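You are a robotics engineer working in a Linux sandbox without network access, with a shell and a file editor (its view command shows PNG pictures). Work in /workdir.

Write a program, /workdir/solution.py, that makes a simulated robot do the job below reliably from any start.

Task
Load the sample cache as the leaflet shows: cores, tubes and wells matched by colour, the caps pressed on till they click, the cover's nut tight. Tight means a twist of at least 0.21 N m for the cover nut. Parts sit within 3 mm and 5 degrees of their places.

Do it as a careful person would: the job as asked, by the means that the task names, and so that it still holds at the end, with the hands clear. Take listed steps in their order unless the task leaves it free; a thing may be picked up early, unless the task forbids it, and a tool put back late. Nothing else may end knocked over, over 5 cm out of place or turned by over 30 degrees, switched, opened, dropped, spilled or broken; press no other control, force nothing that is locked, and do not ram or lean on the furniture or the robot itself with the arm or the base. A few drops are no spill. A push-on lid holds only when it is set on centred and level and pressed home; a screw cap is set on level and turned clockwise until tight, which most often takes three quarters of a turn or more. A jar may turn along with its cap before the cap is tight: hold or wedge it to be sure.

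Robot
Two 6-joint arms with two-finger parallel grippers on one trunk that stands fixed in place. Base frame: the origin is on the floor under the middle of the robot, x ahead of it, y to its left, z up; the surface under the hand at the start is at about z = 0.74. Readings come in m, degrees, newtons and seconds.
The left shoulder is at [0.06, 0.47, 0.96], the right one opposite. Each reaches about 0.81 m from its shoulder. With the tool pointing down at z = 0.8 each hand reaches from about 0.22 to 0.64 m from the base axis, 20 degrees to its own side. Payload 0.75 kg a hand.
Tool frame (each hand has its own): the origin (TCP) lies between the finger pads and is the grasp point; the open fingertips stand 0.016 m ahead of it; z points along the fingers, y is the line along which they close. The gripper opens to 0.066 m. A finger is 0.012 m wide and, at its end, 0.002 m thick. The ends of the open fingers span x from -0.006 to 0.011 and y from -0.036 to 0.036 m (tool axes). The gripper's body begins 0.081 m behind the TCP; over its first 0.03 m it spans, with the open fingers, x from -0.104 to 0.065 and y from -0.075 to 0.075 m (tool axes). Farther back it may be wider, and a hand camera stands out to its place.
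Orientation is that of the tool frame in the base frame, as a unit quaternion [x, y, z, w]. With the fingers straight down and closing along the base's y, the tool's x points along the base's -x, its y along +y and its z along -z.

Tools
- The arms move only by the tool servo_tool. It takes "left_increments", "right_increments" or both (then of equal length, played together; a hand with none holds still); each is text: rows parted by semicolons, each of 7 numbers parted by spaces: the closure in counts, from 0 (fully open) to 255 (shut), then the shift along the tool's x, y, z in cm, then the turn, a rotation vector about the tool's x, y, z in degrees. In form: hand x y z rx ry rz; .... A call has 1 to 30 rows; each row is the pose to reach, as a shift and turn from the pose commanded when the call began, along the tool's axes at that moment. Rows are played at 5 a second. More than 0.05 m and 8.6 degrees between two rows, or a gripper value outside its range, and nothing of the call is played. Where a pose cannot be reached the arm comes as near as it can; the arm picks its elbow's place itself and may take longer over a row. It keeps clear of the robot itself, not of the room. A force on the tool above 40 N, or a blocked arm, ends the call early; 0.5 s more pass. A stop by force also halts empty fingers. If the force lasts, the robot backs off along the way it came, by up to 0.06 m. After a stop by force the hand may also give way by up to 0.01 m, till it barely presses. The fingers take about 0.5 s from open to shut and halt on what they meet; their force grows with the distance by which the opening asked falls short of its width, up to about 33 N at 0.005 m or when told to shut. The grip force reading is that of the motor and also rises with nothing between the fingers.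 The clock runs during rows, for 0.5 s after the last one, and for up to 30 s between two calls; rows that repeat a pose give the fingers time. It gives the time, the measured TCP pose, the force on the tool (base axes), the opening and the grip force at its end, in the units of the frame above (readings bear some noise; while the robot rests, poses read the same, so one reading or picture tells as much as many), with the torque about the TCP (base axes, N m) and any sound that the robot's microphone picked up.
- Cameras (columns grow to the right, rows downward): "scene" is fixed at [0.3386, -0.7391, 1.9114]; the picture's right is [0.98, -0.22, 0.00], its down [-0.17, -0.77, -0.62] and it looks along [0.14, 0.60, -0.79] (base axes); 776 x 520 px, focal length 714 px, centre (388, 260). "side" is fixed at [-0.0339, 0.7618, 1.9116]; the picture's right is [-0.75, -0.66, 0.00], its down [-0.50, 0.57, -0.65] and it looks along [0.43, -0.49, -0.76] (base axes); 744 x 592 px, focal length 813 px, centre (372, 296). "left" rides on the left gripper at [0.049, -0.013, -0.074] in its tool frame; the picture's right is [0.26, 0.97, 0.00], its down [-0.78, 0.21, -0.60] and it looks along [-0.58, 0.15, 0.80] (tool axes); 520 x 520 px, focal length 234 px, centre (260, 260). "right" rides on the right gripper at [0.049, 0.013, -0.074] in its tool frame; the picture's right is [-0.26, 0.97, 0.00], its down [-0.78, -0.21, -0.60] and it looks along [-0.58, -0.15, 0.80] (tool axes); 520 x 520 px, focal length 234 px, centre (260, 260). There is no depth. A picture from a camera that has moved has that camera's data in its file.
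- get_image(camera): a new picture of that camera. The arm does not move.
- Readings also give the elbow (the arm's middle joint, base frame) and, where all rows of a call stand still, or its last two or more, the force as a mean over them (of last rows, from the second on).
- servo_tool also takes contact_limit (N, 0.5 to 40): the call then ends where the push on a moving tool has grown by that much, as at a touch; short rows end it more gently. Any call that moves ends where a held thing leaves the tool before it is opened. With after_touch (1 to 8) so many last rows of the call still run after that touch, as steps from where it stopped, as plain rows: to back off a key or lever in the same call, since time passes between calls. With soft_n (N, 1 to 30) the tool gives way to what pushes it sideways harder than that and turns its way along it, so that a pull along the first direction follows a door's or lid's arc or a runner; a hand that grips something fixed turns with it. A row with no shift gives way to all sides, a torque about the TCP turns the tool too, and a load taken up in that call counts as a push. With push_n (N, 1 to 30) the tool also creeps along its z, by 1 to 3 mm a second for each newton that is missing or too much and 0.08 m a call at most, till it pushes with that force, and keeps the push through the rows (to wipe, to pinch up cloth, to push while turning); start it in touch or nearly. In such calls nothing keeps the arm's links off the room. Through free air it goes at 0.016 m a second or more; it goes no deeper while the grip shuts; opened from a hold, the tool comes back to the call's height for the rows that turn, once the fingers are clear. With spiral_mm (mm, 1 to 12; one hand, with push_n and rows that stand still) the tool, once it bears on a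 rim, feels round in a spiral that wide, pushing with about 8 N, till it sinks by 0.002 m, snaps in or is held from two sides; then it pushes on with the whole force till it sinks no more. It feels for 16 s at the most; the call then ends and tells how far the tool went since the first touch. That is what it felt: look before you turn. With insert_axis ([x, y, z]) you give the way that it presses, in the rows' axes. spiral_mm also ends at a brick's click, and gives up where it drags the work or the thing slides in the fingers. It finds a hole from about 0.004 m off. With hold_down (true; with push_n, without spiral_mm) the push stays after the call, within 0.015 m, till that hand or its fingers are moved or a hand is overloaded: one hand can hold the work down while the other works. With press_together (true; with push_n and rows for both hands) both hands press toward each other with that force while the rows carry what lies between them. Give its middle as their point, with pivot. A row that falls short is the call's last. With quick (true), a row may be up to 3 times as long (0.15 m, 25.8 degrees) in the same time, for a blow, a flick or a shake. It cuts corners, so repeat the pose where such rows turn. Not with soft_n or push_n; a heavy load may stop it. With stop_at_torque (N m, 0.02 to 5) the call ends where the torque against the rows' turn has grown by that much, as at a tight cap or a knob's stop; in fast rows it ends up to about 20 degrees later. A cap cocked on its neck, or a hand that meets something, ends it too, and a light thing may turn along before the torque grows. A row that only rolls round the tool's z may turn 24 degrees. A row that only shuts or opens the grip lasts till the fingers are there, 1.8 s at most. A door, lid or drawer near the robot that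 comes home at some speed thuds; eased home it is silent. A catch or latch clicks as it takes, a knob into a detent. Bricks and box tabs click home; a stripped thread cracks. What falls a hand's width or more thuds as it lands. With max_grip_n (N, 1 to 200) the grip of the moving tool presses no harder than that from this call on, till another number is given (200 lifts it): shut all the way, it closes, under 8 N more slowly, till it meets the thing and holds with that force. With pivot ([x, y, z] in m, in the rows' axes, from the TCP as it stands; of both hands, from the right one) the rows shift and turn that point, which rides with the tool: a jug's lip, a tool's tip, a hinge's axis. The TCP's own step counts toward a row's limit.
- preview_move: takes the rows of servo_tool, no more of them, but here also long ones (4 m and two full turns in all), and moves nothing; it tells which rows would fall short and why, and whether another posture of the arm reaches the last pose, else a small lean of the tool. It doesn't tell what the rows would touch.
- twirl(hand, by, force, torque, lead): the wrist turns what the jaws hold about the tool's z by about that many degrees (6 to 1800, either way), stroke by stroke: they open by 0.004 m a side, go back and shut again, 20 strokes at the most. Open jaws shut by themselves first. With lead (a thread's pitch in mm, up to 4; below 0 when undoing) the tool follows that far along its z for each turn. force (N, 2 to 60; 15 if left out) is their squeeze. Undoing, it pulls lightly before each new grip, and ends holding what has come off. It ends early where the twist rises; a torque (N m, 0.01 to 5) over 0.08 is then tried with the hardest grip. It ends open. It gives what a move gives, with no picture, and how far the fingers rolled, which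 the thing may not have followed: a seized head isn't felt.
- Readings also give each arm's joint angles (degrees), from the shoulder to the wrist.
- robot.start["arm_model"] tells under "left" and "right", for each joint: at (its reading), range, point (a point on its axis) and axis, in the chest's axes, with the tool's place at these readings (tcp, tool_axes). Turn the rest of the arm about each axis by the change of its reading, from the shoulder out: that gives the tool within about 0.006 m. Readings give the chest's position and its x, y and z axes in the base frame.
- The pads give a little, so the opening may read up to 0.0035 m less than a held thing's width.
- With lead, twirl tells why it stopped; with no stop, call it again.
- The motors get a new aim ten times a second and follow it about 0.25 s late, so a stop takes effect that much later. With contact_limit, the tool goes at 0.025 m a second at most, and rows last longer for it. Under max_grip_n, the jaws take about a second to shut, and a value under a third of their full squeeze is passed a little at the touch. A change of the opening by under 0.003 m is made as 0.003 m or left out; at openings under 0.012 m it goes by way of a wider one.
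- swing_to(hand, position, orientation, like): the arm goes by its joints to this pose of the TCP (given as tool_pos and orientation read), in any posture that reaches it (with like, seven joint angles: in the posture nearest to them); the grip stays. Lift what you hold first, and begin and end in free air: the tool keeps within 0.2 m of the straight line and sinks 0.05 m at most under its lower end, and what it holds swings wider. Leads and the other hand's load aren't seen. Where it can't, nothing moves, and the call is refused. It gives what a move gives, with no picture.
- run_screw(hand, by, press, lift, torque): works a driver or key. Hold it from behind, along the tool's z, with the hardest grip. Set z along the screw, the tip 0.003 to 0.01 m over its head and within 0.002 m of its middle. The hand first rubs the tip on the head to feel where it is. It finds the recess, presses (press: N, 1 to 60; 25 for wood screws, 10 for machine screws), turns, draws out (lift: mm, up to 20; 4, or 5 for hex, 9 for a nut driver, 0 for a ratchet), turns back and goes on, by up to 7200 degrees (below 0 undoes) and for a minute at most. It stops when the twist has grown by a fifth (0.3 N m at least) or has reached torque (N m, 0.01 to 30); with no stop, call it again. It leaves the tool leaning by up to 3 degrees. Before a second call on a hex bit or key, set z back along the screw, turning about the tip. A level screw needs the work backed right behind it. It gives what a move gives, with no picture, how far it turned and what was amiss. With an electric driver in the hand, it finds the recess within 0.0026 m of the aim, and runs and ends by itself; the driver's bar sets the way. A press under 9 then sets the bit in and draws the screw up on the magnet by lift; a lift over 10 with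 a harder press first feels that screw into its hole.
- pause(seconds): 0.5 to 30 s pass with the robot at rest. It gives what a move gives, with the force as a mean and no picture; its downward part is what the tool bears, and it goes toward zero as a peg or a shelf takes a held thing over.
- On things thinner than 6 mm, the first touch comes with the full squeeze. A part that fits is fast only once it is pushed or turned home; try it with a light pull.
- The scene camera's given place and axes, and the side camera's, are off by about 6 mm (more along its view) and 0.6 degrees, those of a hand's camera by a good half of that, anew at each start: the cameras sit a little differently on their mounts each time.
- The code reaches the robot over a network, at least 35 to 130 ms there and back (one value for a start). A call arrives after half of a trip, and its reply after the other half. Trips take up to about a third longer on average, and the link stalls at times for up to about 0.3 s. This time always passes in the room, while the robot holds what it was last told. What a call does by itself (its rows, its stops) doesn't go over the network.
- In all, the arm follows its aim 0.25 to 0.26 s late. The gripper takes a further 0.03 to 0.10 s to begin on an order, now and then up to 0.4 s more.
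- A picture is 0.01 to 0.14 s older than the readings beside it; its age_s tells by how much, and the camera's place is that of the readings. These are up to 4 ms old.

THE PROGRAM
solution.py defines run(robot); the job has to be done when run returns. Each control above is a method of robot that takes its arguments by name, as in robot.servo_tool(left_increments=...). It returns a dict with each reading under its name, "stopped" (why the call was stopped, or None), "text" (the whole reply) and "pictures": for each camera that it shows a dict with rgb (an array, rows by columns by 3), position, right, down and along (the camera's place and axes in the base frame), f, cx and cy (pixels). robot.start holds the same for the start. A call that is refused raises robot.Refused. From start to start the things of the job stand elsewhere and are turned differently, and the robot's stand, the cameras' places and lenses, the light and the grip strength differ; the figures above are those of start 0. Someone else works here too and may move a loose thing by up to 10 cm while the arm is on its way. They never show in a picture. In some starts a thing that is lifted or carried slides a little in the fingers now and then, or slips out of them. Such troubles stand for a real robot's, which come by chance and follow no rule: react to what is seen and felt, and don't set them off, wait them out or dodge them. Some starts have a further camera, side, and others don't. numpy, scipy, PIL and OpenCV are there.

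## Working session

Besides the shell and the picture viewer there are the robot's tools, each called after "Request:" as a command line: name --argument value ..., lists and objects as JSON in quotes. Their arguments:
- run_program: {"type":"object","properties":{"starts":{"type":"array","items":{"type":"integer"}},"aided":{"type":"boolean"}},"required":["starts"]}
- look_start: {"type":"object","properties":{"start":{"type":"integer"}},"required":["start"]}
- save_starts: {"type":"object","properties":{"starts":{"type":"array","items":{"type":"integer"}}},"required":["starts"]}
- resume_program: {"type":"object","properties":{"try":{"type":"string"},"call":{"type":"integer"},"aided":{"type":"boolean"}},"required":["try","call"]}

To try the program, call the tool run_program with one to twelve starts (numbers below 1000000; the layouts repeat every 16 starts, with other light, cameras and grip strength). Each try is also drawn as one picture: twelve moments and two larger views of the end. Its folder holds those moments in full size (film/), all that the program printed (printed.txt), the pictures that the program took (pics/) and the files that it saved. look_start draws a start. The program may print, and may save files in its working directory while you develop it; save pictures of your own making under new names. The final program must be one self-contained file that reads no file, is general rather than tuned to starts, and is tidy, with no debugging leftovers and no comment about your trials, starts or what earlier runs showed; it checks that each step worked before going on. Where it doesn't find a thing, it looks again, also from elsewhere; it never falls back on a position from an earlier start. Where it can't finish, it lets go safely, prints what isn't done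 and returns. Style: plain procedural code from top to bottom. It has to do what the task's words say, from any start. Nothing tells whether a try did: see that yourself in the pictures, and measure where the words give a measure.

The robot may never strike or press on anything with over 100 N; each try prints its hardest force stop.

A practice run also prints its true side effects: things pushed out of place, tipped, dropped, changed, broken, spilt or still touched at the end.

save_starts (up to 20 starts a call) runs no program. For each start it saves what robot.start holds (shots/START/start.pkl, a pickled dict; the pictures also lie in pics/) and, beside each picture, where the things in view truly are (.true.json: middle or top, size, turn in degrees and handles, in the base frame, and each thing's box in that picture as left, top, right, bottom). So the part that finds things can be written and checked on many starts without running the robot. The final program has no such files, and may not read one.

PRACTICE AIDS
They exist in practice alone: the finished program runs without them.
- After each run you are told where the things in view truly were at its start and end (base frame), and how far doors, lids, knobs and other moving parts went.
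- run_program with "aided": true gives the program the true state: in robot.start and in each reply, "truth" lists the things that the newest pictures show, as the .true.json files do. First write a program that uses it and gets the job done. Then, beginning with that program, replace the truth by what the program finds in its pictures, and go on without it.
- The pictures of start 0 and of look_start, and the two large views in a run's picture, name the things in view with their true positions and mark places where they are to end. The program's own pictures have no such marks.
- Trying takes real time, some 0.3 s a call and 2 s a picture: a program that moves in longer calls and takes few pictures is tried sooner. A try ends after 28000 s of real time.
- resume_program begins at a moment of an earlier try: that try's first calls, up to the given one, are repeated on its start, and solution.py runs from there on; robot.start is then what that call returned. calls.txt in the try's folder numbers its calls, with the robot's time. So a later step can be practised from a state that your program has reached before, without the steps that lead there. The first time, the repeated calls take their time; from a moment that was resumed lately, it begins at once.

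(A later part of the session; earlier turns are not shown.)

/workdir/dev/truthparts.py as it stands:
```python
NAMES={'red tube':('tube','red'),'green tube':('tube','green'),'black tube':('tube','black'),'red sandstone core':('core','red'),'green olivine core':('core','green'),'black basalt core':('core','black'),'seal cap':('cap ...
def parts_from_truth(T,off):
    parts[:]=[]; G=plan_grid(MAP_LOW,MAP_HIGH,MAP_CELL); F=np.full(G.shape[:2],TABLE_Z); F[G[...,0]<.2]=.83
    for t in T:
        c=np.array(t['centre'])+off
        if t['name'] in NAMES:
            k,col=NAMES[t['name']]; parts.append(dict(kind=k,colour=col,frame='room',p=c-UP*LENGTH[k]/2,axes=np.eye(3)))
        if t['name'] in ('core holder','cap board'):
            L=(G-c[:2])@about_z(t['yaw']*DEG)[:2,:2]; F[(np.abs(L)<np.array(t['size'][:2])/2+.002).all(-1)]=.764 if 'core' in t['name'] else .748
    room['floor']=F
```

```bash
cd /workdir && ls && wc -l src/*.py dev/dbg.py dev/m3.py && cat build.sh && cat src/a.py
```

```text
__pycache__
build.sh
dev
pics
runs
shots
solution.py
src
start0
v
  234 src/a.py
  142 src/b.py
  180 src/c.py
   81 src/d.py
  188 src/e.py
  284 src/f.py
  141 src/g.py
  306 src/h.py
   43 dev/dbg.py
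   87 dev/m3.py
 1686 total
#!/bin/bash
# usage: build.sh main.py  (development build)
cd /workdir; cat src/[a-y].py dev/dbg.py dev/$1 > solution.py; python3 -m py_compile solution.py && wc -l solution.py
import cv2
import numpy as np
from scipy import ndimage
from scipy.spatial import cKDTree
from scipy.spatial.transform import Rotation

DEG = np.pi / 180
MM = 0.001
UP = np.array([0.0, 0.0, 1.0])
HANDS = ("left", "right")
OTHER = {"left": "right", "right": "left"}

# ---------------------------------------------------------------- the arms

SHOULDER = {"left": np.array([0.06, 0.47, 0.96]), "right": np.array([0.06, -0.47, 0.96])}
JOINT_SIGN = {"left": np.array([-1, 1, 1, -1, 1, -1]), "right": np.ones(6)}
JOINT_LOW = np.array([-170, -95, 22, -165, -100, -165]) * DEG
JOINT_HIGH = np.array([170, 66, 165, 165, 120, 165]) * DEG
STIFFNESS = np.array([80, 260, 280, 170, 170, 170])
FULL_OPENING = 0.066

# An arm's errors: six joint offsets, the shift and turn of its camera, and the shift and turn of its stand.
ERROR_SPREAD = np.r_[np.array([1, 0.4, 0.4, 3, 2, 2.5]) * DEG, [3.5 * MM] * 3, [0.35 * DEG] * 3,
                     np.array([5, 4, 2]) * MM, np.array([0.3, 0.3, 0.01]) * DEG]

arm = {hand: {"closure": 0, "error": np.zeros(18)} for hand in HANDS}
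link = {}


def turn(vector):
    return cv2.Rodrigues(np.asarray(vector, float))[0]


def turn_vector(matrix):
    return Rotation.from_matrix(matrix).as_rotvec()


def about_y(angle):
    c, s = np.cos(angle), np.sin(angle)
    return np.array([[c, 0, s], [0, 1, 0], [-s, 0, c]])


def about_z(angle):
    c, s = np.cos(angle), np.sin(angle)
    return np.array([[c, -s, 0], [s, c, 0], [0, 0, 1]])


def unit(vector):
    return vector / np.linalg.norm(vector, axis=-1, keepdims=True)


def wrap(angle):
    return (angle + np.pi) % (2 * np.pi) - np.pi


def tool_axes(heading, lean):
    """Fingers down, leaning towards the heading; with a positive lean the camera hangs below."""
    return about_z(heading) @ about_y(np.pi - lean)


def heading_to(hand, point):
    return np.arctan2(point[1] - SHOULDER[hand][1], point[0] - SHOULDER[hand][0])


def chain(hand, q):
    """The tool's place and axes, and each joint's axis with a point on it."""
    waist = about_z(q[0])
    upper = waist @ about_y(q[1])
    fore = upper @ about_y(q[2])
    rolled = fore @ about_z(q[3])
    tool = rolled @ about_y(q[4]) @ about_z(q[5])
    shoulder = SHOULDER[hand]
    elbow = shoulder + upper @ [0.06, 0, 0.3]
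    wrist = elbow + 0.3 * fore[:, 2]
    axes = np.array([UP, upper[:, 1], fore[:, 1], fore[:, 2], rolled[:, 1], tool[:, 2]])
    return wrist + 0.2 * tool[:, 2], tool, axes, np.array([shoulder, shoulder, elbow, wrist, wrist, wrist])


def inverse(hand, p, axes, near):
    """Joint angles for a tool pose, with the forearm rolled as little from `near` as it can be."""
    wrist = p - 0.2 * axes[:, 2] - SHOULDER[hand]
    upper, crook = np.hypot(0.06, 0.3), np.arctan2(0.06, 0.3)
    cosine = (wrist @ wrist - upper ** 2 - 0.09) / (0.6 * upper)
    if abs(cosine) > 1:
        return None
    bend = np.arccos(cosine)
    waist = np.arctan2(wrist[1], wrist[0])
    lift = np.arctan2(np.hypot(*wrist[:2]), wrist[2]) - np.arctan2(0.3 * np.sin(bend), upper + 0.3 * np.cos(bend))
    m = (about_z(waist) @ about_y(lift + bend)).T @ axes
    roll, pitch, spin = np.arctan2(m[1, 2], m[0, 2]), np.arccos(np.clip(m[2, 2], -1, 1)), np.arctan2(m[2, 1], -m[2, 0])
    if abs(wrap(roll - near[3])) > np.pi / 2:
        roll, pitch, spin = wrap(roll + np.pi), -pitch, wrap(spin + np.pi)
    return np.array([waist, lift - crook, bend + crook, roll, pitch, spin])


def pose(hand, q=None):
    """Where the tool truly is at these joint readings."""
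    error = arm[hand]["error"]
    p, axes = chain(hand, (arm[hand]["q"] if q is None else q) + error[:6])[:2]
    stand = turn(error[15:])
    return SHOULDER[hand] + error[12:15] + stand @ (p - SHOULDER[hand]), stand @ axes


def solve(hand, p, axes, near=np.zeros(6)):
    """The joint readings that truly put the tool at this pose, or None."""
    error = arm[hand]["error"]
    stand = turn(-error[15:])
    q = inverse(hand, SHOULDER[hand] + stand @ (p - SHOULDER[hand] - error[12:15]), stand @ axes, near)
    if q is None:
        return None
    q = q - error[:6]
    return q if (q > JOINT_LOW).all() and (q < JOINT_HIGH).all() else None


def slack(q):
    """How far each joint sags under the arm's weight, and how far friction holds it back."""
    p, _, axes, points = chain("left", q)
    moment = 0.45 * np.cross(UP, p - points[3])
    elbow = 0.495 * np.sin(q[1] + q[2]) + axes[2] @ moment
    weight = np.array([0, 0.78 * np.sin(q[1] + 0.1974) + elbow, elbow, axes[3] @ moment, axes[4] @ moment, 0])
    sag = weight * [0, 1.17, 0.85, 4, 2, 0]
    friction = np.array([0.13, 0.18, 0.18, 0.17, 0.22, 0.17]) + np.abs(weight) * [0, 0.66, 0.5, 0, 0, 0]
    return sag * DEG, friction * DEG


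def note(reply):
    """Take the readings of a reply over."""
    for hand in HANDS:
        angles = np.delete(reply[hand + "_joint angles"], 2) * DEG * JOINT_SIGN[hand]
        axes = Rotation.from_quat(reply[hand + "_orientation"]).as_matrix()
        q = inverse(hand, np.array(reply[hand + "_tool_pos"]), axes, angles)
        exact = q is not None and np.abs(q - angles).max() < 0.5 * DEG
        arm[hand].update(q=q if exact else angles, opening=reply[hand + "_grip_width"])
        if "aim" not in arm[hand]:
            arm[hand]["aim"] = arm[hand]["q"] - slack(arm[hand]["q"])[0]
    return reply


def play(hand, commands, step=0.03, **options):
    """Send joint commands as tool rows, with rows put in where two lie far apart."""
    state = arm[hand]
    path = [state["aim"]]
    for q in commands:
        start = path[-1]
        (p0, axes0), (p1, axes1) = chain(hand, start)[:2], chain(hand, q)[:2]
        size = max(np.linalg.norm(p1 - p0) / step, np.linalg.norm(turn_vector(axes0.T @ axes1)) / (6 * DEG),
                   np.abs(q - start).max() / (5 * DEG), np.abs(q - start).sum() / (14 * DEG))
        count = int(size) + 1
        path += [start + (q - start) * (i + 1) / count for i in range(count)]
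    heard = ""
    for first in range(1, len(path), 30):
        p0, axes0 = chain(hand, state["aim"])[:2]
        rows = []
        for q in path[first:first + 30]:
            p, axes = chain(hand, q)[:2]
            numbers = np.r_[(p - p0) @ axes0 * 100, turn_vector(axes0.T @ axes) / DEG]
            rows.append("%d " % state["closure"] + " ".join("%.4f" % n for n in numbers))
        reply = note(link["robot"].servo_tool(**{hand + "_increments": ";".join(rows)}, **options))
        heard += reply["text"]
        state["aim"] = q
        if reply["stopped"]:
            state["aim"] = state["q"] - slack(state["q"])[0]
            break
    return dict(reply, text=heard)


def follow(hand, path, **options):
    """Take the joints along a path, leading each by its sag and, while it moves, by its friction."""
    commands, last, way = [], arm[hand]["q"], np.zeros(6)
    for q in path:
        moves = np.abs(q - last) > 0.02 * DEG
        way, last = np.where(moves, np.sign(q - last), way), np.where(moves, q, last)
        sag, friction = slack(q)
        commands.append(q - sag + friction * way)
    return play(hand, commands + [commands[-1], q - sag], **options)


def swing(hand, goal, rest=True):
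    """Go to the joint readings `goal`, all joints evenly; this also makes the commanded pose known anew."""
    sag, friction = slack(goal)
    change = goal - arm[hand]["q"]
    q = goal - sag + friction * np.sign(change) * (np.abs(change) > 0.1 * DEG)
    p, axes = chain(hand, q)[:2]
    try:
        reply = note(link["robot"].swing_to(hand=hand, position=p.tolist(), orientation=Rotation.from_matrix(axes).as_quat().tolist(),
                                            like=np.insert(q * JOINT_SIGN[hand] / DEG, 2, 0).tolist()))
    except link["robot"].Refused:
        return not follow(hand, [goal])["stopped"]
    arm[hand]["aim"] = arm[hand]["q"] - sag if reply["stopped"] else q
    if rest and not reply["stopped"]:
        play(hand, [q, goal - sag])
    return not reply["stopped"]


def line(hand, p, axes, step=0.015, **options):
    """Go straight to a tool pose, as far as the arm reaches."""
    path = [arm[hand]["q"]]
    p0, axes0 = pose(hand)
    spin = turn_vector(axes0.T @ axes)
    count = int(max(np.linalg.norm(p - p0) / step, np.linalg.norm(spin) / (4 * DEG))) + 1
    for share in np.arange(1, count + 1) / count:
        q = solve(hand, p0 + (p - p0) * share, axes0 @ turn(spin * share), path[-1])
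        if q is not None and np.abs(q - path[-1]).max() < 45 * DEG:
            path.append(q)
    return follow(hand, path[1:] or path, **options)


def press(hand, q, point, force, way=None):
    """The command that takes the joints to q, the given way, while the hand pushes with this force at this point."""
    _, _, axes, points = chain(hand, q)
    give = np.cross(axes, point - points) @ force / STIFFNESS
    sag, friction = slack(q)
    return q - sag + give + np.clip(give if way is None else way, -friction, friction)


def relax(hand):
    """Stay where the hand is, without pushing."""
    q = arm[hand]["q"]
    return play(hand, [q - slack(q)[0]] * 2, step=0.008)


def set_fingers(hand, opening, **options):
    arm[hand]["closure"] = int(np.clip(255 * (1 - opening / FULL_OPENING), 0, 255))
    return play(hand, [arm[hand]["aim"]] * 2, **options)


def roll(hand, angle, step, **options):
    """Turn the hand about its own axis, clockwise as seen from the wrist."""
    state = arm[hand]
    angles = np.linspace(0, angle / DEG, int(abs(angle) / step) + 2)[1:]
    rows = ";".join("%d 0 0 0 0 0 %.2f" % (state["closure"], a) for a in angles)
    reply = note(link["robot"].servo_tool(**{hand + "_increments": rows}, **options))
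    state["aim"] = state["q"] - slack(state["q"])[0] if reply["stopped"] else state["aim"] + [0, 0, 0, 0, 0, angle]
    return reply
```

```bash
cd /workdir && cat src/b.py src/c.py
```

```text
# ---------------------------------------------------------------- the things and the room between them

TABLE_Z, BOARD_Z, HOLDER_Z = 0.740, 0.748, 0.764
PLATFORM_X, PLATFORM_Z = 0.2, 0.83
COLOURS = ("red", "green", "black")

# A shape is a list of parallel cylinders: x, y, radius, bottom, top. SHAPES are what is seen, BODIES what is touched.
WELLS = {colour: 35 * MM * about_z(i * 120 * DEG)[:, 0] for i, colour in enumerate(COLOURS)}
SHAPES = {kind: np.array(rows) * MM for kind, rows in {
    "base": [[0, 0, 54, 32, 32], [0, 0, 4, 32, 105]] + [[*well[:2] / MM, 16.4, 32.55, 32.55] for well in WELLS.values()],
    "tube": [[0, 0, 9.6, 0, 59.3], [0, 0, 9.4, 59.3, 70.4], [0, 0, 7.2, 70.4, 70.4]],
    "core": [[0, 0, 5.8, 0, 58]],
    "cap": [[0, 0, 12, 0, 23.8]],
    "spacer": [[0, 0, 7.9, 0, 61.3], [0, 0, 4.2, 61.3, 61.3]],
    "cover": [[0, 0, 50, 4, 4], [0, 0, 12.5, 4, 16.3], [0, 0, 4.2, 16.3, 16.3]],
    "nut": [[0, 0, 16.5, 16, 16], [0, 0, 6.5, 16, 16], [0, 0, 4.2, 16, 16]]}.items()}
BODIES = {kind: np.array(rows) * MM for kind, rows in {
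    "base": [[0, 0, 54, 0, 32], [0, 0, 4, 32, 125]], "tube": [[0, 0, 9.6, 0, 70.4]], "core": [[0, 0, 5.8, 0, 58]],
    "cap": [[0, 0, 12, 0, 23.8]], "spacer": [[0, 0, 7.9, 0, 61.3]], "cover": [[0, 0, 50, 0, 4], [0, 0, 12.5, 4, 16.3]],
    "nut": [[0, 0, 16.5, 0, 16]]}.items()}
LENGTH = {kind: body[-1, 4] for kind, body in BODIES.items()}
WIDTH = {kind: 2 * body[-1, 2] for kind, body in BODIES.items()}
BASE_HEIGHT = BODIES["base"][0, 4]

# The hand in mm. A finger's cross-sections: z, the span in x and the span outwards from the opening. Then its boxes.
FINGER_SECTIONS = ((17, -2.5, 7.5, 0, 2), (-34, -21.5, 19, 3.2, 25), (-46, -27, 28, 4, 29), (-72, -20, 20, 5, 29))
HAND_BOXES = (((-24, 24), (-77, 77), (-102, -71)), ((30, 65), (-36, 36), (-100, -67)),
              ((-116, -20), (-28, 28), (-138, -91)), ((-42, 30), (-40, 40), (-215, -100)))

MAP_LOW, MAP_HIGH, MAP_CELL = np.array([0.1, -0.65]), np.array([0.85, 0.65]), 2.5 * MM

# A part's pose is in the "room", in a hand or on the "base", as its frame says; with no frame its place is not known.
parts = [{"kind": kind, "colour": colour, "frame": None} for kind, colours in (
    ("tube", COLOURS), ("core", COLOURS), ("cap", [None] * 3), ("spacer", [None]), ("cover", [None]), ("nut", [None])) for colour in colours]
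base_places = []
room = {}


def base_pose():
    x, y, yaw = base_places[-1]
    return np.array([x, y, TABLE_Z]), about_z(yaw)


def part_pose(part):
    if part["frame"] == "room":
        return part["p"], part["axes"]
    p, axes = base_pose() if part["frame"] == "base" else pose(part["frame"])
    return p + axes @ part["p"], axes @ part["axes"]


def put(part, frame, p, axes):
    """Note a part's pose in the room as one that rides with this frame."""
    origin, frame_axes = part_pose({"frame": frame, "p": np.zeros(3), "axes": np.eye(3)})
    part.update(frame=frame, p=(p - origin) @ frame_axes, axes=frame_axes.T @ axes)


def load_of(hand):
    return next((part for part in parts if part["frame"] == hand), None)


def axes_along(direction):
    """Axes with z along this direction and y level."""
    return about_z(np.arctan2(direction[1], direction[0])) @ about_y(np.arccos(np.clip(direction[2], -1, 1)))


def bodies(skip=None):
    """The body and pose of the base and of every part."""
    found = [(BODIES[part["kind"]], *part_pose(part)) for part in parts if part["frame"] and part is not skip]
    return found + [(BODIES["base"], *base_pose())] if base_places else found


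def floor_at(points, layer="floor"):
    """The height under these points: of the hard "ground", or of the "floor" with all that is heaped on it."""
    if layer not in room:
        return np.full(points.shape[:-1], TABLE_Z)
    cells = np.clip(np.rint((points[..., :2] - MAP_LOW) / MAP_CELL).astype(int), 0, np.array(room[layer].shape) - 1)
    return room[layer][cells[..., 0], cells[..., 1]]


def hand_pieces(opening):
    """The hand as convex pieces of eight corners each, in the tool's frame; the first six are the fingers."""
    pieces = []
    for side in (-1, 1):
        sections = [[(x, side * (opening / 2 / MM + y), z) for x in (x0, x1) for y in (y0, y1)] for z, x0, x1, y0, y1 in FINGER_SECTIONS]
        pieces += [near + far for near, far in zip(sections, sections[1:])]
    pieces += [[(x, y, z) for z in zs for x in xs for y in ys] for xs, ys, zs in HAND_BOXES]
    return np.array(pieces) * MM


def hand_points(opening):
    """Points all over the hand's surface, close together on the fingers."""
    points = []
    for i, piece in enumerate(hand_pieces(opening)):
        corners = piece.reshape(2, 2, 2, 3)
        spacing = np.array([4, 9, 9] if i < 6 else [14, 14, 14]) * MM
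        counts = (np.linalg.norm(piece[[4, 2, 1]] - piece[0], axis=1) / spacing).astype(int) + 2
        shares = np.stack(np.meshgrid(*[np.linspace(0, 1, n) for n in counts], indexing="ij"), -1).reshape(-1, 3)
        shares = shares[(shares % 1 == 0).any(1)]
        a, b, c = (np.c_[1 - share, share] for share in shares.T)
        points.append(np.einsum("na,nb,nc,abcd->nd", a, b, c, corners))
    return np.vstack(points)


def body_points(body):
    angles = np.arange(12) * 30 * DEG
    return np.array([(radius * np.cos(a), radius * np.sin(a), z) for _, _, radius, bottom, top in body
                     for z in np.linspace(bottom, top, 4) for a in angles])


def distance_to(points, body, p, axes):
    """How far each point lies outside of a body; below zero inside."""
    local = (points - p) @ axes
    off_axis = np.hypot(local[..., 0], local[..., 1])
    nearest = np.inf
    for _, _, radius, bottom, top in body:
        out, over = off_axis - radius, np.maximum(bottom - local[..., 2], local[..., 2] - top)
        nearest = np.minimum(nearest, np.where((out > 0) & (over > 0), np.hypot(out, over), np.maximum(out, over)))
    return nearest


def surroundings(hand, skip=None):
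    """What a hand has to keep clear of: the things, and the other hand."""
    p, axes = pose(OTHER[hand])
    return bodies(skip), cKDTree(p + hand_points(arm[OTHER[hand]]["opening"]) @ axes.T)


def clearance(points, around):
    """The least room round these points; room over the floor counts threefold, as it is better known."""
    solids, other = around
    least = 3 * (points[:, 2] - floor_at(points)).min()
    low = points[points[:, 2] < TABLE_Z + 0.25]
    if len(low):
        corner, far_corner = low.min(0), low.max(0)
        for body, p, axes in solids:
            middle = p + axes[:, 2] * body[-1, 4] / 2
            if np.linalg.norm(middle - np.clip(middle, corner, far_corner)) < np.hypot(body[0, 2], body[-1, 4] / 2) + 0.02:
                least = min(least, distance_to(low, body, p, axes).min())
    if other is not None:
        least = min(least, other.query(points[::3], distance_upper_bound=0.06)[0].min() - 0.025)
    return least

# ---------------------------------------------------------------- pictures

CAMERA_PLACE = {"left": np.array([0.0485, -0.0129, -0.0737]), "right": np.array([0.0485, 0.0129, -0.0737])}
CAMERA_AXES = {"left": turn(np.array([-31.16, -23.99, 72.43]) * DEG), "right": turn(np.array([-25.65, -33.38, 100.80]) * DEG)}

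def aim_view(view):
    """Give a view its camera's place and axes, as well as they are known by now."""
    hand = view["hand"]
    p, axes = pose(hand, view["q"])
    error = arm[hand]["error"]
    view.update(eye=p + axes @ (CAMERA_PLACE[hand] + error[6:9]), axes=axes @ turn(error[9:12]) @ CAMERA_AXES[hand])
    return view


def make_view(hand, picture):
    """A picture with its camera's pose, and with a mask of what neither hand hides."""
    view = aim_view({"hand": hand, "q": arm[hand]["q"], "rgb": picture["rgb"], "f": picture["f"],
                     "centre": np.array([picture["cx"], picture["cy"]]) - 0.5})
    covered = np.zeros(picture["rgb"].shape[:2], np.uint8)
    for owner in HANDS:
        p, axes = pose(owner)
        for piece in hand_pieces(arm[owner]["opening"])[:6 if owner == hand else None]:
            corners = p + piece @ axes.T
            if ((corners - view["eye"]) @ view["axes"][:, 2]).max() > 0.02:
                cv2.fillConvexPoly(covered, cv2.convexHull(project(view, corners).astype(np.int32)), 1)
    covered[int(0.87 * len(covered)):] = 1
    margin = 5 if sum(s["hand"] == hand for s in sightings) > 5 else 25
    view["free"] = 1 - cv2.dilate(covered, np.ones((margin, margin)))
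    return view


def look(hand):
    return make_view(hand, link["robot"].get_image(camera=hand)["pictures"][hand])


def project(view, points):
    local = (points - view["eye"]) @ view["axes"]
    return local[..., :2] / np.maximum(local[..., 2:], 0.005) * view["f"] + view["centre"]


def sample(image, pixels):
    """The image at these pixels, zero outside of it."""
    flat = pixels.reshape(-1, 2).astype(np.float32)
    padded = np.zeros((len(flat) // 1024 + 1, 1024, 2), np.float32)
    padded.reshape(-1, 2)[:len(flat)] = flat
    values = cv2.remap(image, padded, None, cv2.INTER_LINEAR).reshape((-1,) + image.shape[2:])
    return values[:len(flat)].reshape(pixels.shape[:-1] + image.shape[2:]).astype(np.float32)


def hidden(points, eye, shape, grow):
    """Which points the cylinders of a shape hide from the eye; all in the shape's own frame."""
    ray = eye - points
    flat = (ray[:, :2] ** 2).sum(1) + 1e-12
    rise = np.where(np.abs(ray[:, 2]) < 1e-9, 1e-9, ray[:, 2])
    covered = np.zeros(len(points), bool)
    for x, y, radius, bottom, top in shape:
        offset = points[:, :2] - [x, y]
        middle = -(offset * ray[:, :2]).sum(1) / flat
        square = middle ** 2 - ((offset ** 2).sum(1) - (radius + grow) ** 2) / flat
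        half = np.sqrt(np.maximum(square, 0))
        low, high = np.sort([(bottom - grow - points[:, 2]) / rise, (top + grow - points[:, 2]) / rise], 0)
        if top + grow > bottom - grow:
            covered |= np.maximum(np.maximum(middle - half, low), 0) < np.minimum(np.minimum(middle + half, high), 1)
    return covered


def sunk(points, eye):
    """Which points the core holder hides from the eye."""
    share = (HOLDER_Z - 2 * MM - points[..., 2:]) / np.maximum(eye[2] - points[..., 2:], MM)
    return (share[..., 0] > 0) & (floor_at(points + share * (eye - points), "ground") > BOARD_Z)


def outline(shape, eye, spacing):
    """Points and tangents of the rims and flanks that show to the eye, in the shape's own frame."""
    points, tangents = [], []
    for x, y, radius, bottom, top in shape:
        angles = np.linspace(0, 2 * np.pi, int(np.clip(2 * np.pi * radius / spacing, 16, 100)), endpoint=False)
        out = np.c_[np.cos(angles), np.sin(angles), 0 * angles]
        foot = np.array([x, y, 0])
        facing = out @ (eye - foot) > radius
        rims = [(top, facing | (eye[2] > top)), (bottom, facing | (eye[2] < bottom))]
        for z, shown in rims if top > bottom else [(top, np.ones(len(out), bool))]:
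            points.append(foot + radius * out[shown] + z * UP)
            tangents.append(np.cross(UP, out[shown]))
        distance = np.linalg.norm((eye - foot)[:2])
        count = int(min((top - bottom) / spacing, 30))
        if count and distance > radius:
            heights = bottom + (top - bottom) * (np.arange(count) + 0.5) / count
            for side in (-1, 1):
                angle = np.arctan2(eye[1] - y, eye[0] - x) + side * np.arccos(radius / distance)
                points.append(foot + radius * about_z(angle)[:, 0] + heights[:, None] * UP)
                tangents.append(np.tile(UP, (count, 1)))
    points, tangents = np.vstack(points), np.vstack(tangents)
    shown = ~hidden(points, eye, shape, -0.1 * MM)
    return points[shown], tangents[shown]


def match_edges(view, shape, p, axes, reach, blocks):
    """For each outline point: how its pixel moves with the pose, and how far off the nearest strong edge lies."""
    spacing = 2.5 * np.linalg.norm(view["eye"] - p) / view["f"]
    points, tangents = outline(shape, (view["eye"] - p) @ axes, spacing)
    points, tangents = p + points @ axes.T, tangents @ axes.T
    pixels = project(view, points)
    shown = (sample(view["free"], pixels) > 0.99) & (np.abs(pixels - view["centre"]).max(1) < view["centre"].min() - reach - 3)
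    shown &= ~sunk(points, view["eye"])
    for body, place, body_axes in blocks:
        shown &= ~hidden((points - place) @ body_axes, (view["eye"] - place) @ body_axes, body, 1 * MM)
    points, tangents, pixels = points[shown], tangents[shown], pixels[shown]
    normal = unit((project(view, points + 1e-4 * tangents) - pixels)[:, ::-1] * [1, -1] + 1e-12)
    steps = np.arange(-reach - 2, reach + 2.1, 0.25)
    profile = sample(view["rgb"], pixels[:, None] + normal[:, None] * steps[:, None])
    change = np.linalg.norm(profile[:, 6:] - profile[:, :-6], axis=2)
    steps = steps[3:-3]
    best = (np.sqrt(change) * np.exp(-0.5 * (steps / reach) ** 2)).argmax(1)
    near = np.abs(steps - steps[best][:, None]) < 1.3
    peak = (change * near).max(1, initial=0)
    crest = np.maximum(change - 0.7 * peak[:, None], 0) * near
    offset = (crest * steps).sum(1) / (crest.sum(1) + 1e-9)
    strength = np.clip((peak - 6) / 14, 0, 1)
    local = (points - view["eye"]) @ view["axes"]
    slope = np.c_[normal, -(normal * local[:, :2]).sum(1) / local[:, 2]] * view["f"] / local[:, 2:] @ view["axes"].T
    return np.c_[slope, np.cross(points - p, slope)], offset, strength


def fit_edges(views, shape, p, axes, spread, reaches=(6, 4, 3, 2, 1.5), blocks=()):
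    """Move a shape till its outline lies on the edges; `spread` is the doubt about its place and turn."""
    spread = np.diag(spread) if np.ndim(spread) == 1 else spread
    prior = np.linalg.inv(spread @ spread.T)
    moved = np.zeros(6)
    for reach in reaches:
        matches = [match_edges(view, shape, p, axes, reach, blocks) for view in views]
        slope, offset, strength = (np.concatenate(part) for part in zip(*matches))
        step = np.zeros(6)
        for scale in np.array([1, 0.5, 0.25, 0.25]) * reach:
            weight = strength / (1 + ((offset - slope @ step) / scale) ** 2) ** 2 / (0.5 * reach) ** 2
            information = slope.T @ (slope * weight[:, None])
            step = np.linalg.solve(information + prior, slope.T @ (weight * offset) - prior @ moved)
        p, axes, moved = p + step[:3], turn(step[3:]) @ axes, moved + step
    good = strength * (np.abs(offset - slope @ step) < 0.9)
    return {"p": p, "axes": axes, "information": information, "count": len(good), "support": good.sum() / max(len(good), 1)}


def plan_grid(low, high, cell):
    x, y = (np.arange(a, b, cell) for a, b in zip(low, high))
    return np.stack(np.meshgrid(x, y, indexing="ij"), -1)


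def ring_kernel(inner, outer, cell):
    size = int(outer / cell) + 1
    radius = np.hypot(*np.mgrid[-size:size + 1, -size:size + 1]) * cell
    kernel = ((radius >= inner) & (radius <= outer)).astype(np.float32)
    return kernel / kernel.sum()


def spot_base(view):
    """The likeliest rough poses of the base in one view, by its pale top and the colours of its three rings."""
    cell = 2 * MM
    grid = plan_grid((0.2, -0.45), (0.76, 0.45), cell)
    pixels = project(view, np.dstack([grid, np.full(grid.shape[:2], TABLE_Z + BASE_HEIGHT)]))
    free = sample(view["free"], pixels)
    r, g, b = np.moveaxis(np.log(sample(view["rgb"], pixels) + 12), -1, 0)
    light = (r + g + b) / 3
    marks = {"red": (r - np.maximum(g, b) - 0.3) / 0.4, "green": (g - np.maximum(r, b) - 0.25) / 0.25,
             "black": (np.log(105) - np.maximum(g, r)) / 0.3}
    pale = np.clip((0.3 - np.abs(r - b)) / 0.1, 0, 1) * np.clip((0.19 - np.abs(g - (r + b) / 2)) / 0.08, 0, 1) * (light > np.log(85))

    def mean_over(image, inner, outer):
        kernel = ring_kernel(inner, outer, cell)
        return cv2.filter2D(np.clip(image, 0, 1).astype(np.float32) * free + 0.35 * (1 - free), -1, kernel)

    rings = {colour: mean_over(mark, 11.5 * MM, 15.5 * MM) - 0.5 * mean_over(mark, 18.5 * MM, 22 * MM) for colour, mark in marks.items()}
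    disc = mean_over(pale, 0, 52 * MM) - mean_over(pale, 58 * MM, 68 * MM)
    yaws = np.arange(0, 360, 5) * DEG
    scores = np.array([2 * disc + sum(np.roll(ring, -np.rint(about_z(yaw) @ WELLS[colour] / cell)[:2].astype(int), (0, 1))
                                      for colour, ring in rings.items()) for yaw in yaws])
    best = scores.max(0) * (free > 0.5)
    peaks = np.argwhere(best == ndimage.maximum_filter(best, 9))
    peaks = sorted(map(tuple, peaks), key=lambda peak: -best[peak])[:3]
    return [(np.r_[grid[peak], TABLE_Z], about_z(yaws[scores[(slice(None), *peak)].argmax()])) for peak in peaks]
```

```bash
cd /workdir && cat src/d.py src/e.py
```

```text
# ---------------------------------------------------------------- calibration by the base

SIGHT_SPREAD = np.r_[[0.25 * MM] * 3, [0.1 * DEG] * 3]
sightings = []


def sighting_error(sighting):
    """How far a sighting puts the base from its place, and how that changes with the errors and the place."""
    view = aim_view(sighting)
    p, axes = view["eye"] + view["axes"] @ sighting["p"], view["axes"] @ sighting["turn"]
    x, y, yaw = base_places[sighting["place"]]
    _, tool, joint_axes, points = chain(view["hand"], view["q"] + arm[view["hand"]]["error"][:6])
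    slope = np.zeros((6, 21))
    slope[:, :6] = np.c_[np.cross(joint_axes, p - points), joint_axes].T
    slope[:3, 6:9] = tool
    slope[:, 9:12] = np.c_[np.cross(tool.T, p - view["eye"]), tool.T].T
    slope[:3, 12:15] = np.eye(3)
    slope[:, 15:18] = np.c_[np.cross(np.eye(3), p - points[0]), np.eye(3)].T
    slope[[0, 1, 5], [18, 19, 20]] = -1
    whiten = sighting["whiten"] @ np.kron(np.eye(2), view["axes"].T)
    return whiten @ np.r_[p - [x, y, TABLE_Z], turn_vector(axes @ about_z(-yaw))], whiten @ slope


def calibrate():
    """Fit both arms' errors and the base's places to all sightings."""
    size = 36 + 3 * len(base_places)
    prior = np.r_[np.tile(ERROR_SPREAD ** -2, 2), np.full(size - 36, 1e-3)]
    for _ in range(4):
        known = np.r_[arm["left"]["error"], arm["right"]["error"], np.zeros(size - 36)]
        normal, pull = np.diag(prior), -prior * known
        for sighting in sightings:
            error, slope = sighting_error(sighting)
            first, place = 18 * HANDS.index(sighting["hand"]), 36 + 3 * sighting["place"]
            columns = np.r_[first:first + 18, place:place + 3]
            weight = 1 / np.sqrt(1 + error @ error / 20)
            normal[np.ix_(columns, columns)] += weight * slope.T @ slope
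            pull[columns] -= weight * slope.T @ error
        step = np.linalg.solve(normal, pull)
        for i, hand in enumerate(HANDS):
            arm[hand]["error"] = arm[hand]["error"] + step[18 * i:18 * i + 18]
        base_places[:] = list(np.array(base_places) + step[36:].reshape(-1, 3))
    link["doubt"] = np.linalg.inv(normal)


def add_sighting(view, fit, moved=False):
    """Learn from one fit of the base; one that does not agree with the others means that the base has moved."""
    to_camera = np.kron(np.eye(2), view["axes"].T)
    doubt = to_camera @ np.linalg.inv(fit["information"] + np.eye(6)) @ to_camera.T + np.diag(SIGHT_SPREAD ** 2)
    sighting = {"hand": view["hand"], "q": view["q"], "p": (fit["p"] - view["eye"]) @ view["axes"],
                "turn": view["axes"].T @ fit["axes"], "whiten": np.linalg.cholesky(np.linalg.inv(doubt)).T,
                "place": len(base_places) - 1}
    if base_places and not moved:
        error, slope = sighting_error(sighting)
        first = 18 * HANDS.index(view["hand"])
        columns = np.r_[first:first + 18, -3:0]
        moved = error @ np.linalg.solve(np.eye(6) + slope @ link["doubt"][np.ix_(columns, columns)] @ slope.T, error) > 60
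    if moved or not base_places:
        base_places.append(np.r_[fit["p"][:2], np.arctan2(fit["axes"][1, 0], fit["axes"][0, 0])])
        sighting["place"] += 1
    sightings.append(sighting)
    calibrate()



def fit_base(view, p, axes, reaches):
    blocks = [(BODIES[part["kind"]][-1:], p + axes @ part["p"], axes @ part["axes"]) for part in parts if part["frame"] == "base"]
    blocks += [(BODIES[part["kind"]][-1:], *part_pose(part)) for part in parts if part["frame"] in HANDS]
    fit = fit_edges([view], SHAPES["base"], p, axes, [0.02] * 3 + [0.1] * 3, reaches, blocks)
    return fit if fit["support"] > 0.68 and fit["count"] > 90 and fit["axes"][2, 2] > 0.99 else None


def see_base(view, moved=False, search=True):
    """Look for the base in a view, first where it was; tells whether it is in there."""
    fit = fit_base(view, *base_pose(), (5, 3, 2, 1.5, 1.5)) if base_places else None
    if fit is None and search:
        fits = (fit_base(view, p, axes, (9, 6, 4, 3, 2, 1.5, 1.5)) for p, axes in spot_base(view))
        fit = next((fit for fit in fits if fit), None)
    if fit:
        add_sighting(view, fit, moved)
    return fit is not None


# ---------------------------------------------------------------- getting about

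HOME = np.array([0.30, 0.0, TABLE_Z])
SIDE = {"left": 1, "right": -1}
ROOMY, TIGHT = 6 * MM, 2 * MM


def hand_body(hand, opening=None):
    """Points of the hand and of what it holds, in the tool's frame."""
    points = hand_points(arm[hand]["opening"] if opening is None else opening)
    load = load_of(hand)
    return points if load is None else np.vstack([points, load["p"] + body_points(BODIES[load["kind"]]) @ load["axes"].T])


def placed(hand, q, body):
    p, axes = pose(hand, q)
    return p + body @ axes.T


def raised(hand, q, height):
    """The joints for the same pose so much higher, drawn in a little where the arm is too short."""
    p, axes = pose(hand, q)
    inward = unit((SHOULDER[hand] - p) * [1, 1, 0])
    for pull in (0, 0.1, 0.2, 0.4, 0.7):
        higher = solve(hand, p + height * (UP + pull * inward), axes, q)
        if higher is not None and np.abs(higher - q).max() < 50 * DEG and higher[4] * np.sign(q[4]) > 10 * DEG:
            return higher
    return None


def lifted(hand, q, height):
    """As raised, but by the shoulder alone where the wrist would have to flip."""
    if height <= 0:
        return q
    higher = raised(hand, q, height)
    return q - [0, height / np.linalg.norm((pose(hand, q)[0] - SHOULDER[hand])[:2]), 0, 0, 0, 0] if higher is None else higher


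def rise(hand, height, step=0.015):
    return line(hand, *pose(hand, lifted(hand, arm[hand]["q"], height)), step=step)


def route(hand, goal):
    """Two poses to swing between, over the present one and over the goal; and the room on that way."""
    body, around = hand_body(hand)[::2], surroundings(hand, load_of(hand))
    best = None
    for level in TABLE_Z + np.array([0.075, 0.11, 0.15, 0.19, 0.24]):
        rises = ((q, level - placed(hand, q, body)[:, 2].min()) for q in (arm[hand]["q"], goal))
        a, b = (lifted(hand, q, height) if height > 8 * MM else q for q, height in rises)
        steps = np.linspace(a, b, int(np.abs(b - a).max() / (3 * DEG)) + 2)
        least = min(clearance(placed(hand, q, body), around) for q in steps)
        if best is None or least > best[2] + 3 * MM:
            best = a, b, least
        if least > 15 * MM:
            break
    return best


def travel(hand, goal, rest=True):
    """Go up, across and down to the joint readings `goal`; an empty hand that is in the way makes room first."""
    a, b, least = route(hand, goal)
    if least < 15 * MM and load_of(OTHER[hand]) is None and park(OTHER[hand]):
        a, b, least = route(hand, goal)
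    if a is not arm[hand]["q"] and line(hand, *pose(hand, a), step=0.025)["stopped"]:
        return False
    if not swing(hand, b, rest and b is goal):
        return False
    return b is goal or not line(hand, *pose(hand, goal), step=0.02)["stopped"]


def park(hand):
    """Take a hand out of the way; tells whether it had to move."""
    p = np.array([0.29, 0.36 * SIDE[hand], 1.0])
    if np.linalg.norm(pose(hand)[0] - p) < 0.03:
        return False
    a, b, _ = route(hand, solve(hand, p, tool_axes(heading_to(hand, p), 0)))
    if a is not arm[hand]["q"]:
        line(hand, *pose(hand, a), step=0.025)
    swing(hand, b, False)
    return True


def strain(q):
    """A cost for postures that are stretched, twisted or near a straight wrist, on the scale of room round the hand."""
    degrees = np.abs(q) / DEG
    return (max(42 - degrees[2], 0) * 0.1 + max(40 - degrees[4], 0) * 0.08 + degrees[3] * 0.008 + degrees[5] * 0.003) * MM


def best_pose(hand, choices, body, around, roomy=ROOMY, tight=TIGHT):
    """Of the choices (cost, place, axes), the one with the most room for its cost: its score and its joints."""
    reached = []
    for cost, p, axes in choices:
        if axes[2, 2] < -0.55 and abs(axes[2, 1]) < 0.21:
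            q = solve(hand, p, axes)
            if q is not None and abs(q[4]) > 18 * DEG:
                reached.append((cost + strain(q), q))
    best = -np.inf, None
    for cost, q in sorted(reached, key=lambda entry: entry[0]):
        if roomy - cost <= best[0]:
            break
        least = min(clearance(placed(hand, q, body), around), roomy)
        if least >= tight and least - cost > best[0] and raised(hand, q, 0.025) is not None:
            best = least - cost, q
    return best


def viewpoint(hand, target, heading, distance, height, skip=None):
    """Joints that bring the camera about so far from the target and so high over it, looking along about this heading."""
    choices = []
    for swerve in np.arange(-180, 180, 12) * DEG:
        for farther in (1, 1.25):
            eye = target + farther * (height * UP - distance * about_z(heading + swerve)[:, 0])
            line_of_sight = target + np.outer([-0.015, 0, 0.015], UP)
            covered = sum(hidden((line_of_sight - p) @ axes, (eye - p) @ axes, body, 3 * MM).sum() for body, p, axes in bodies(skip))
            for less in (0, 14 * DEG):
                axes = tool_axes(heading + swerve, np.arctan2(distance, height) - 24 * DEG - less)
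                cost = (abs(swerve) * 5 + less * 4 + (farther - 1) * 8 + covered * 2) * MM
                choices.append((cost, eye - axes @ CAMERA_PLACE[hand], axes))
    return best_pose(hand, choices, hand_body(hand)[::2], surroundings(hand, load_of(hand)), 25 * MM, 15 * MM)[1]


# ---------------------------------------------------------------- choosing grips

# The part's axis crosses the fingers here, near their tips; and so far below the part's top, best first.
GRIP_POINT = np.array([0, 0, 12]) * MM
GRIP_DEPTHS = {"tube": (15, 10), "core": (12,), "cap": (14, 10), "spacer": (15,), "cover": (5,), "nut": (8.5,)}
SPINS = [about_z(angle) for angle in np.arange(0, 360, 10) * DEG]


def tool_choices(grip, targets):
    """The tool poses that bring a part held as `grip` to one of the targets (cost, place, axes), spun at will."""
    choices = []
    for cost, p, part_axes in targets:
        for spin in SPINS:
            axes = part_axes @ spin @ grip["axes"].T
            choices.append((cost, p - axes @ grip["p"], axes))
    return choices


def grips(part, leans):
    """Ways to hold a part, each as its pose in the tool's frame, cheapest first."""
    kind, found = part["kind"], []
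    depths = list(GRIP_DEPTHS[kind])
    if not upright(part) and LENGTH[kind] > 0.03:
        depths += [LENGTH[kind] / MM * share for share in (0.4, 0.55, 0.7, 0.85)]
    for lean in leans:
        for rank, depth in enumerate(depths):
            axes = tool_axes(0, lean * DEG).T
            cost = (0.025 * abs(min(abs(lean), 180 - abs(lean)) - 12) + 0.6 * (lean < 0) + 0.3 * rank) * MM
            found.append({"cost": cost, "axes": axes, "p": GRIP_POINT - axes[:, 2] * (LENGTH[kind] - depth * MM)})
    return sorted(found, key=lambda grip: grip["cost"])


def upright(part):
    return part_pose(part)[1][2, 2] > np.cos(5 * DEG)


def pick_pose(hand, part, grip, around, near=None):
    """The best way to take a part with this grip; with `near`, of those that are turned about as at these joints."""
    lifts = (0,) if upright(part) else (0, 2 * MM, 4 * MM)
    choices = tool_choices(grip, [(0.4 * lift, part["p"] + lift * UP, axes_along(part["axes"][:, 2])) for lift in lifts])
    if near is not None:
        choices = [choice for choice in choices if np.trace(choice[2].T @ pose(hand, near)[1]) > 1 + 2 * np.cos(16 * DEG)]
    return best_pose(hand, choices, hand_points(WIDTH[part["kind"]] + 10 * MM), around, tight=TIGHT if near is None else 0)


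def drop_pose(hand, kind, grip, targets, around):
    return best_pose(hand, tool_choices(grip, targets), hand_points(WIDTH[kind] + 7 * MM), around)


def plan_move(part, targets, leans, hands=HANDS):
    """The hand, the grip and the joints to pick a part with so that it can be put at one of the targets, or None."""
    best = {"score": -np.inf}
    for hand in sorted(hands, key=lambda h: np.linalg.norm(part["p"] - SHOULDER[h])):
        if np.linalg.norm((part["p"] - SHOULDER[hand])[:2]) > 0.8:
            continue
        around = bodies(part), None
        for grip in grips(part, leans):
            if ROOMY - grip["cost"] <= best["score"] + 0.5 * MM:
                break
            score, q = pick_pose(hand, part, grip, around)
            if score - grip["cost"] > best["score"]:
                score = min(score, drop_pose(hand, part["kind"], grip, targets, around)[0]) - grip["cost"]
                if score > best["score"]:
                    best = {"score": score, "hand": hand, "grip": grip, "q": q}
    return best if "hand" in best else None
```

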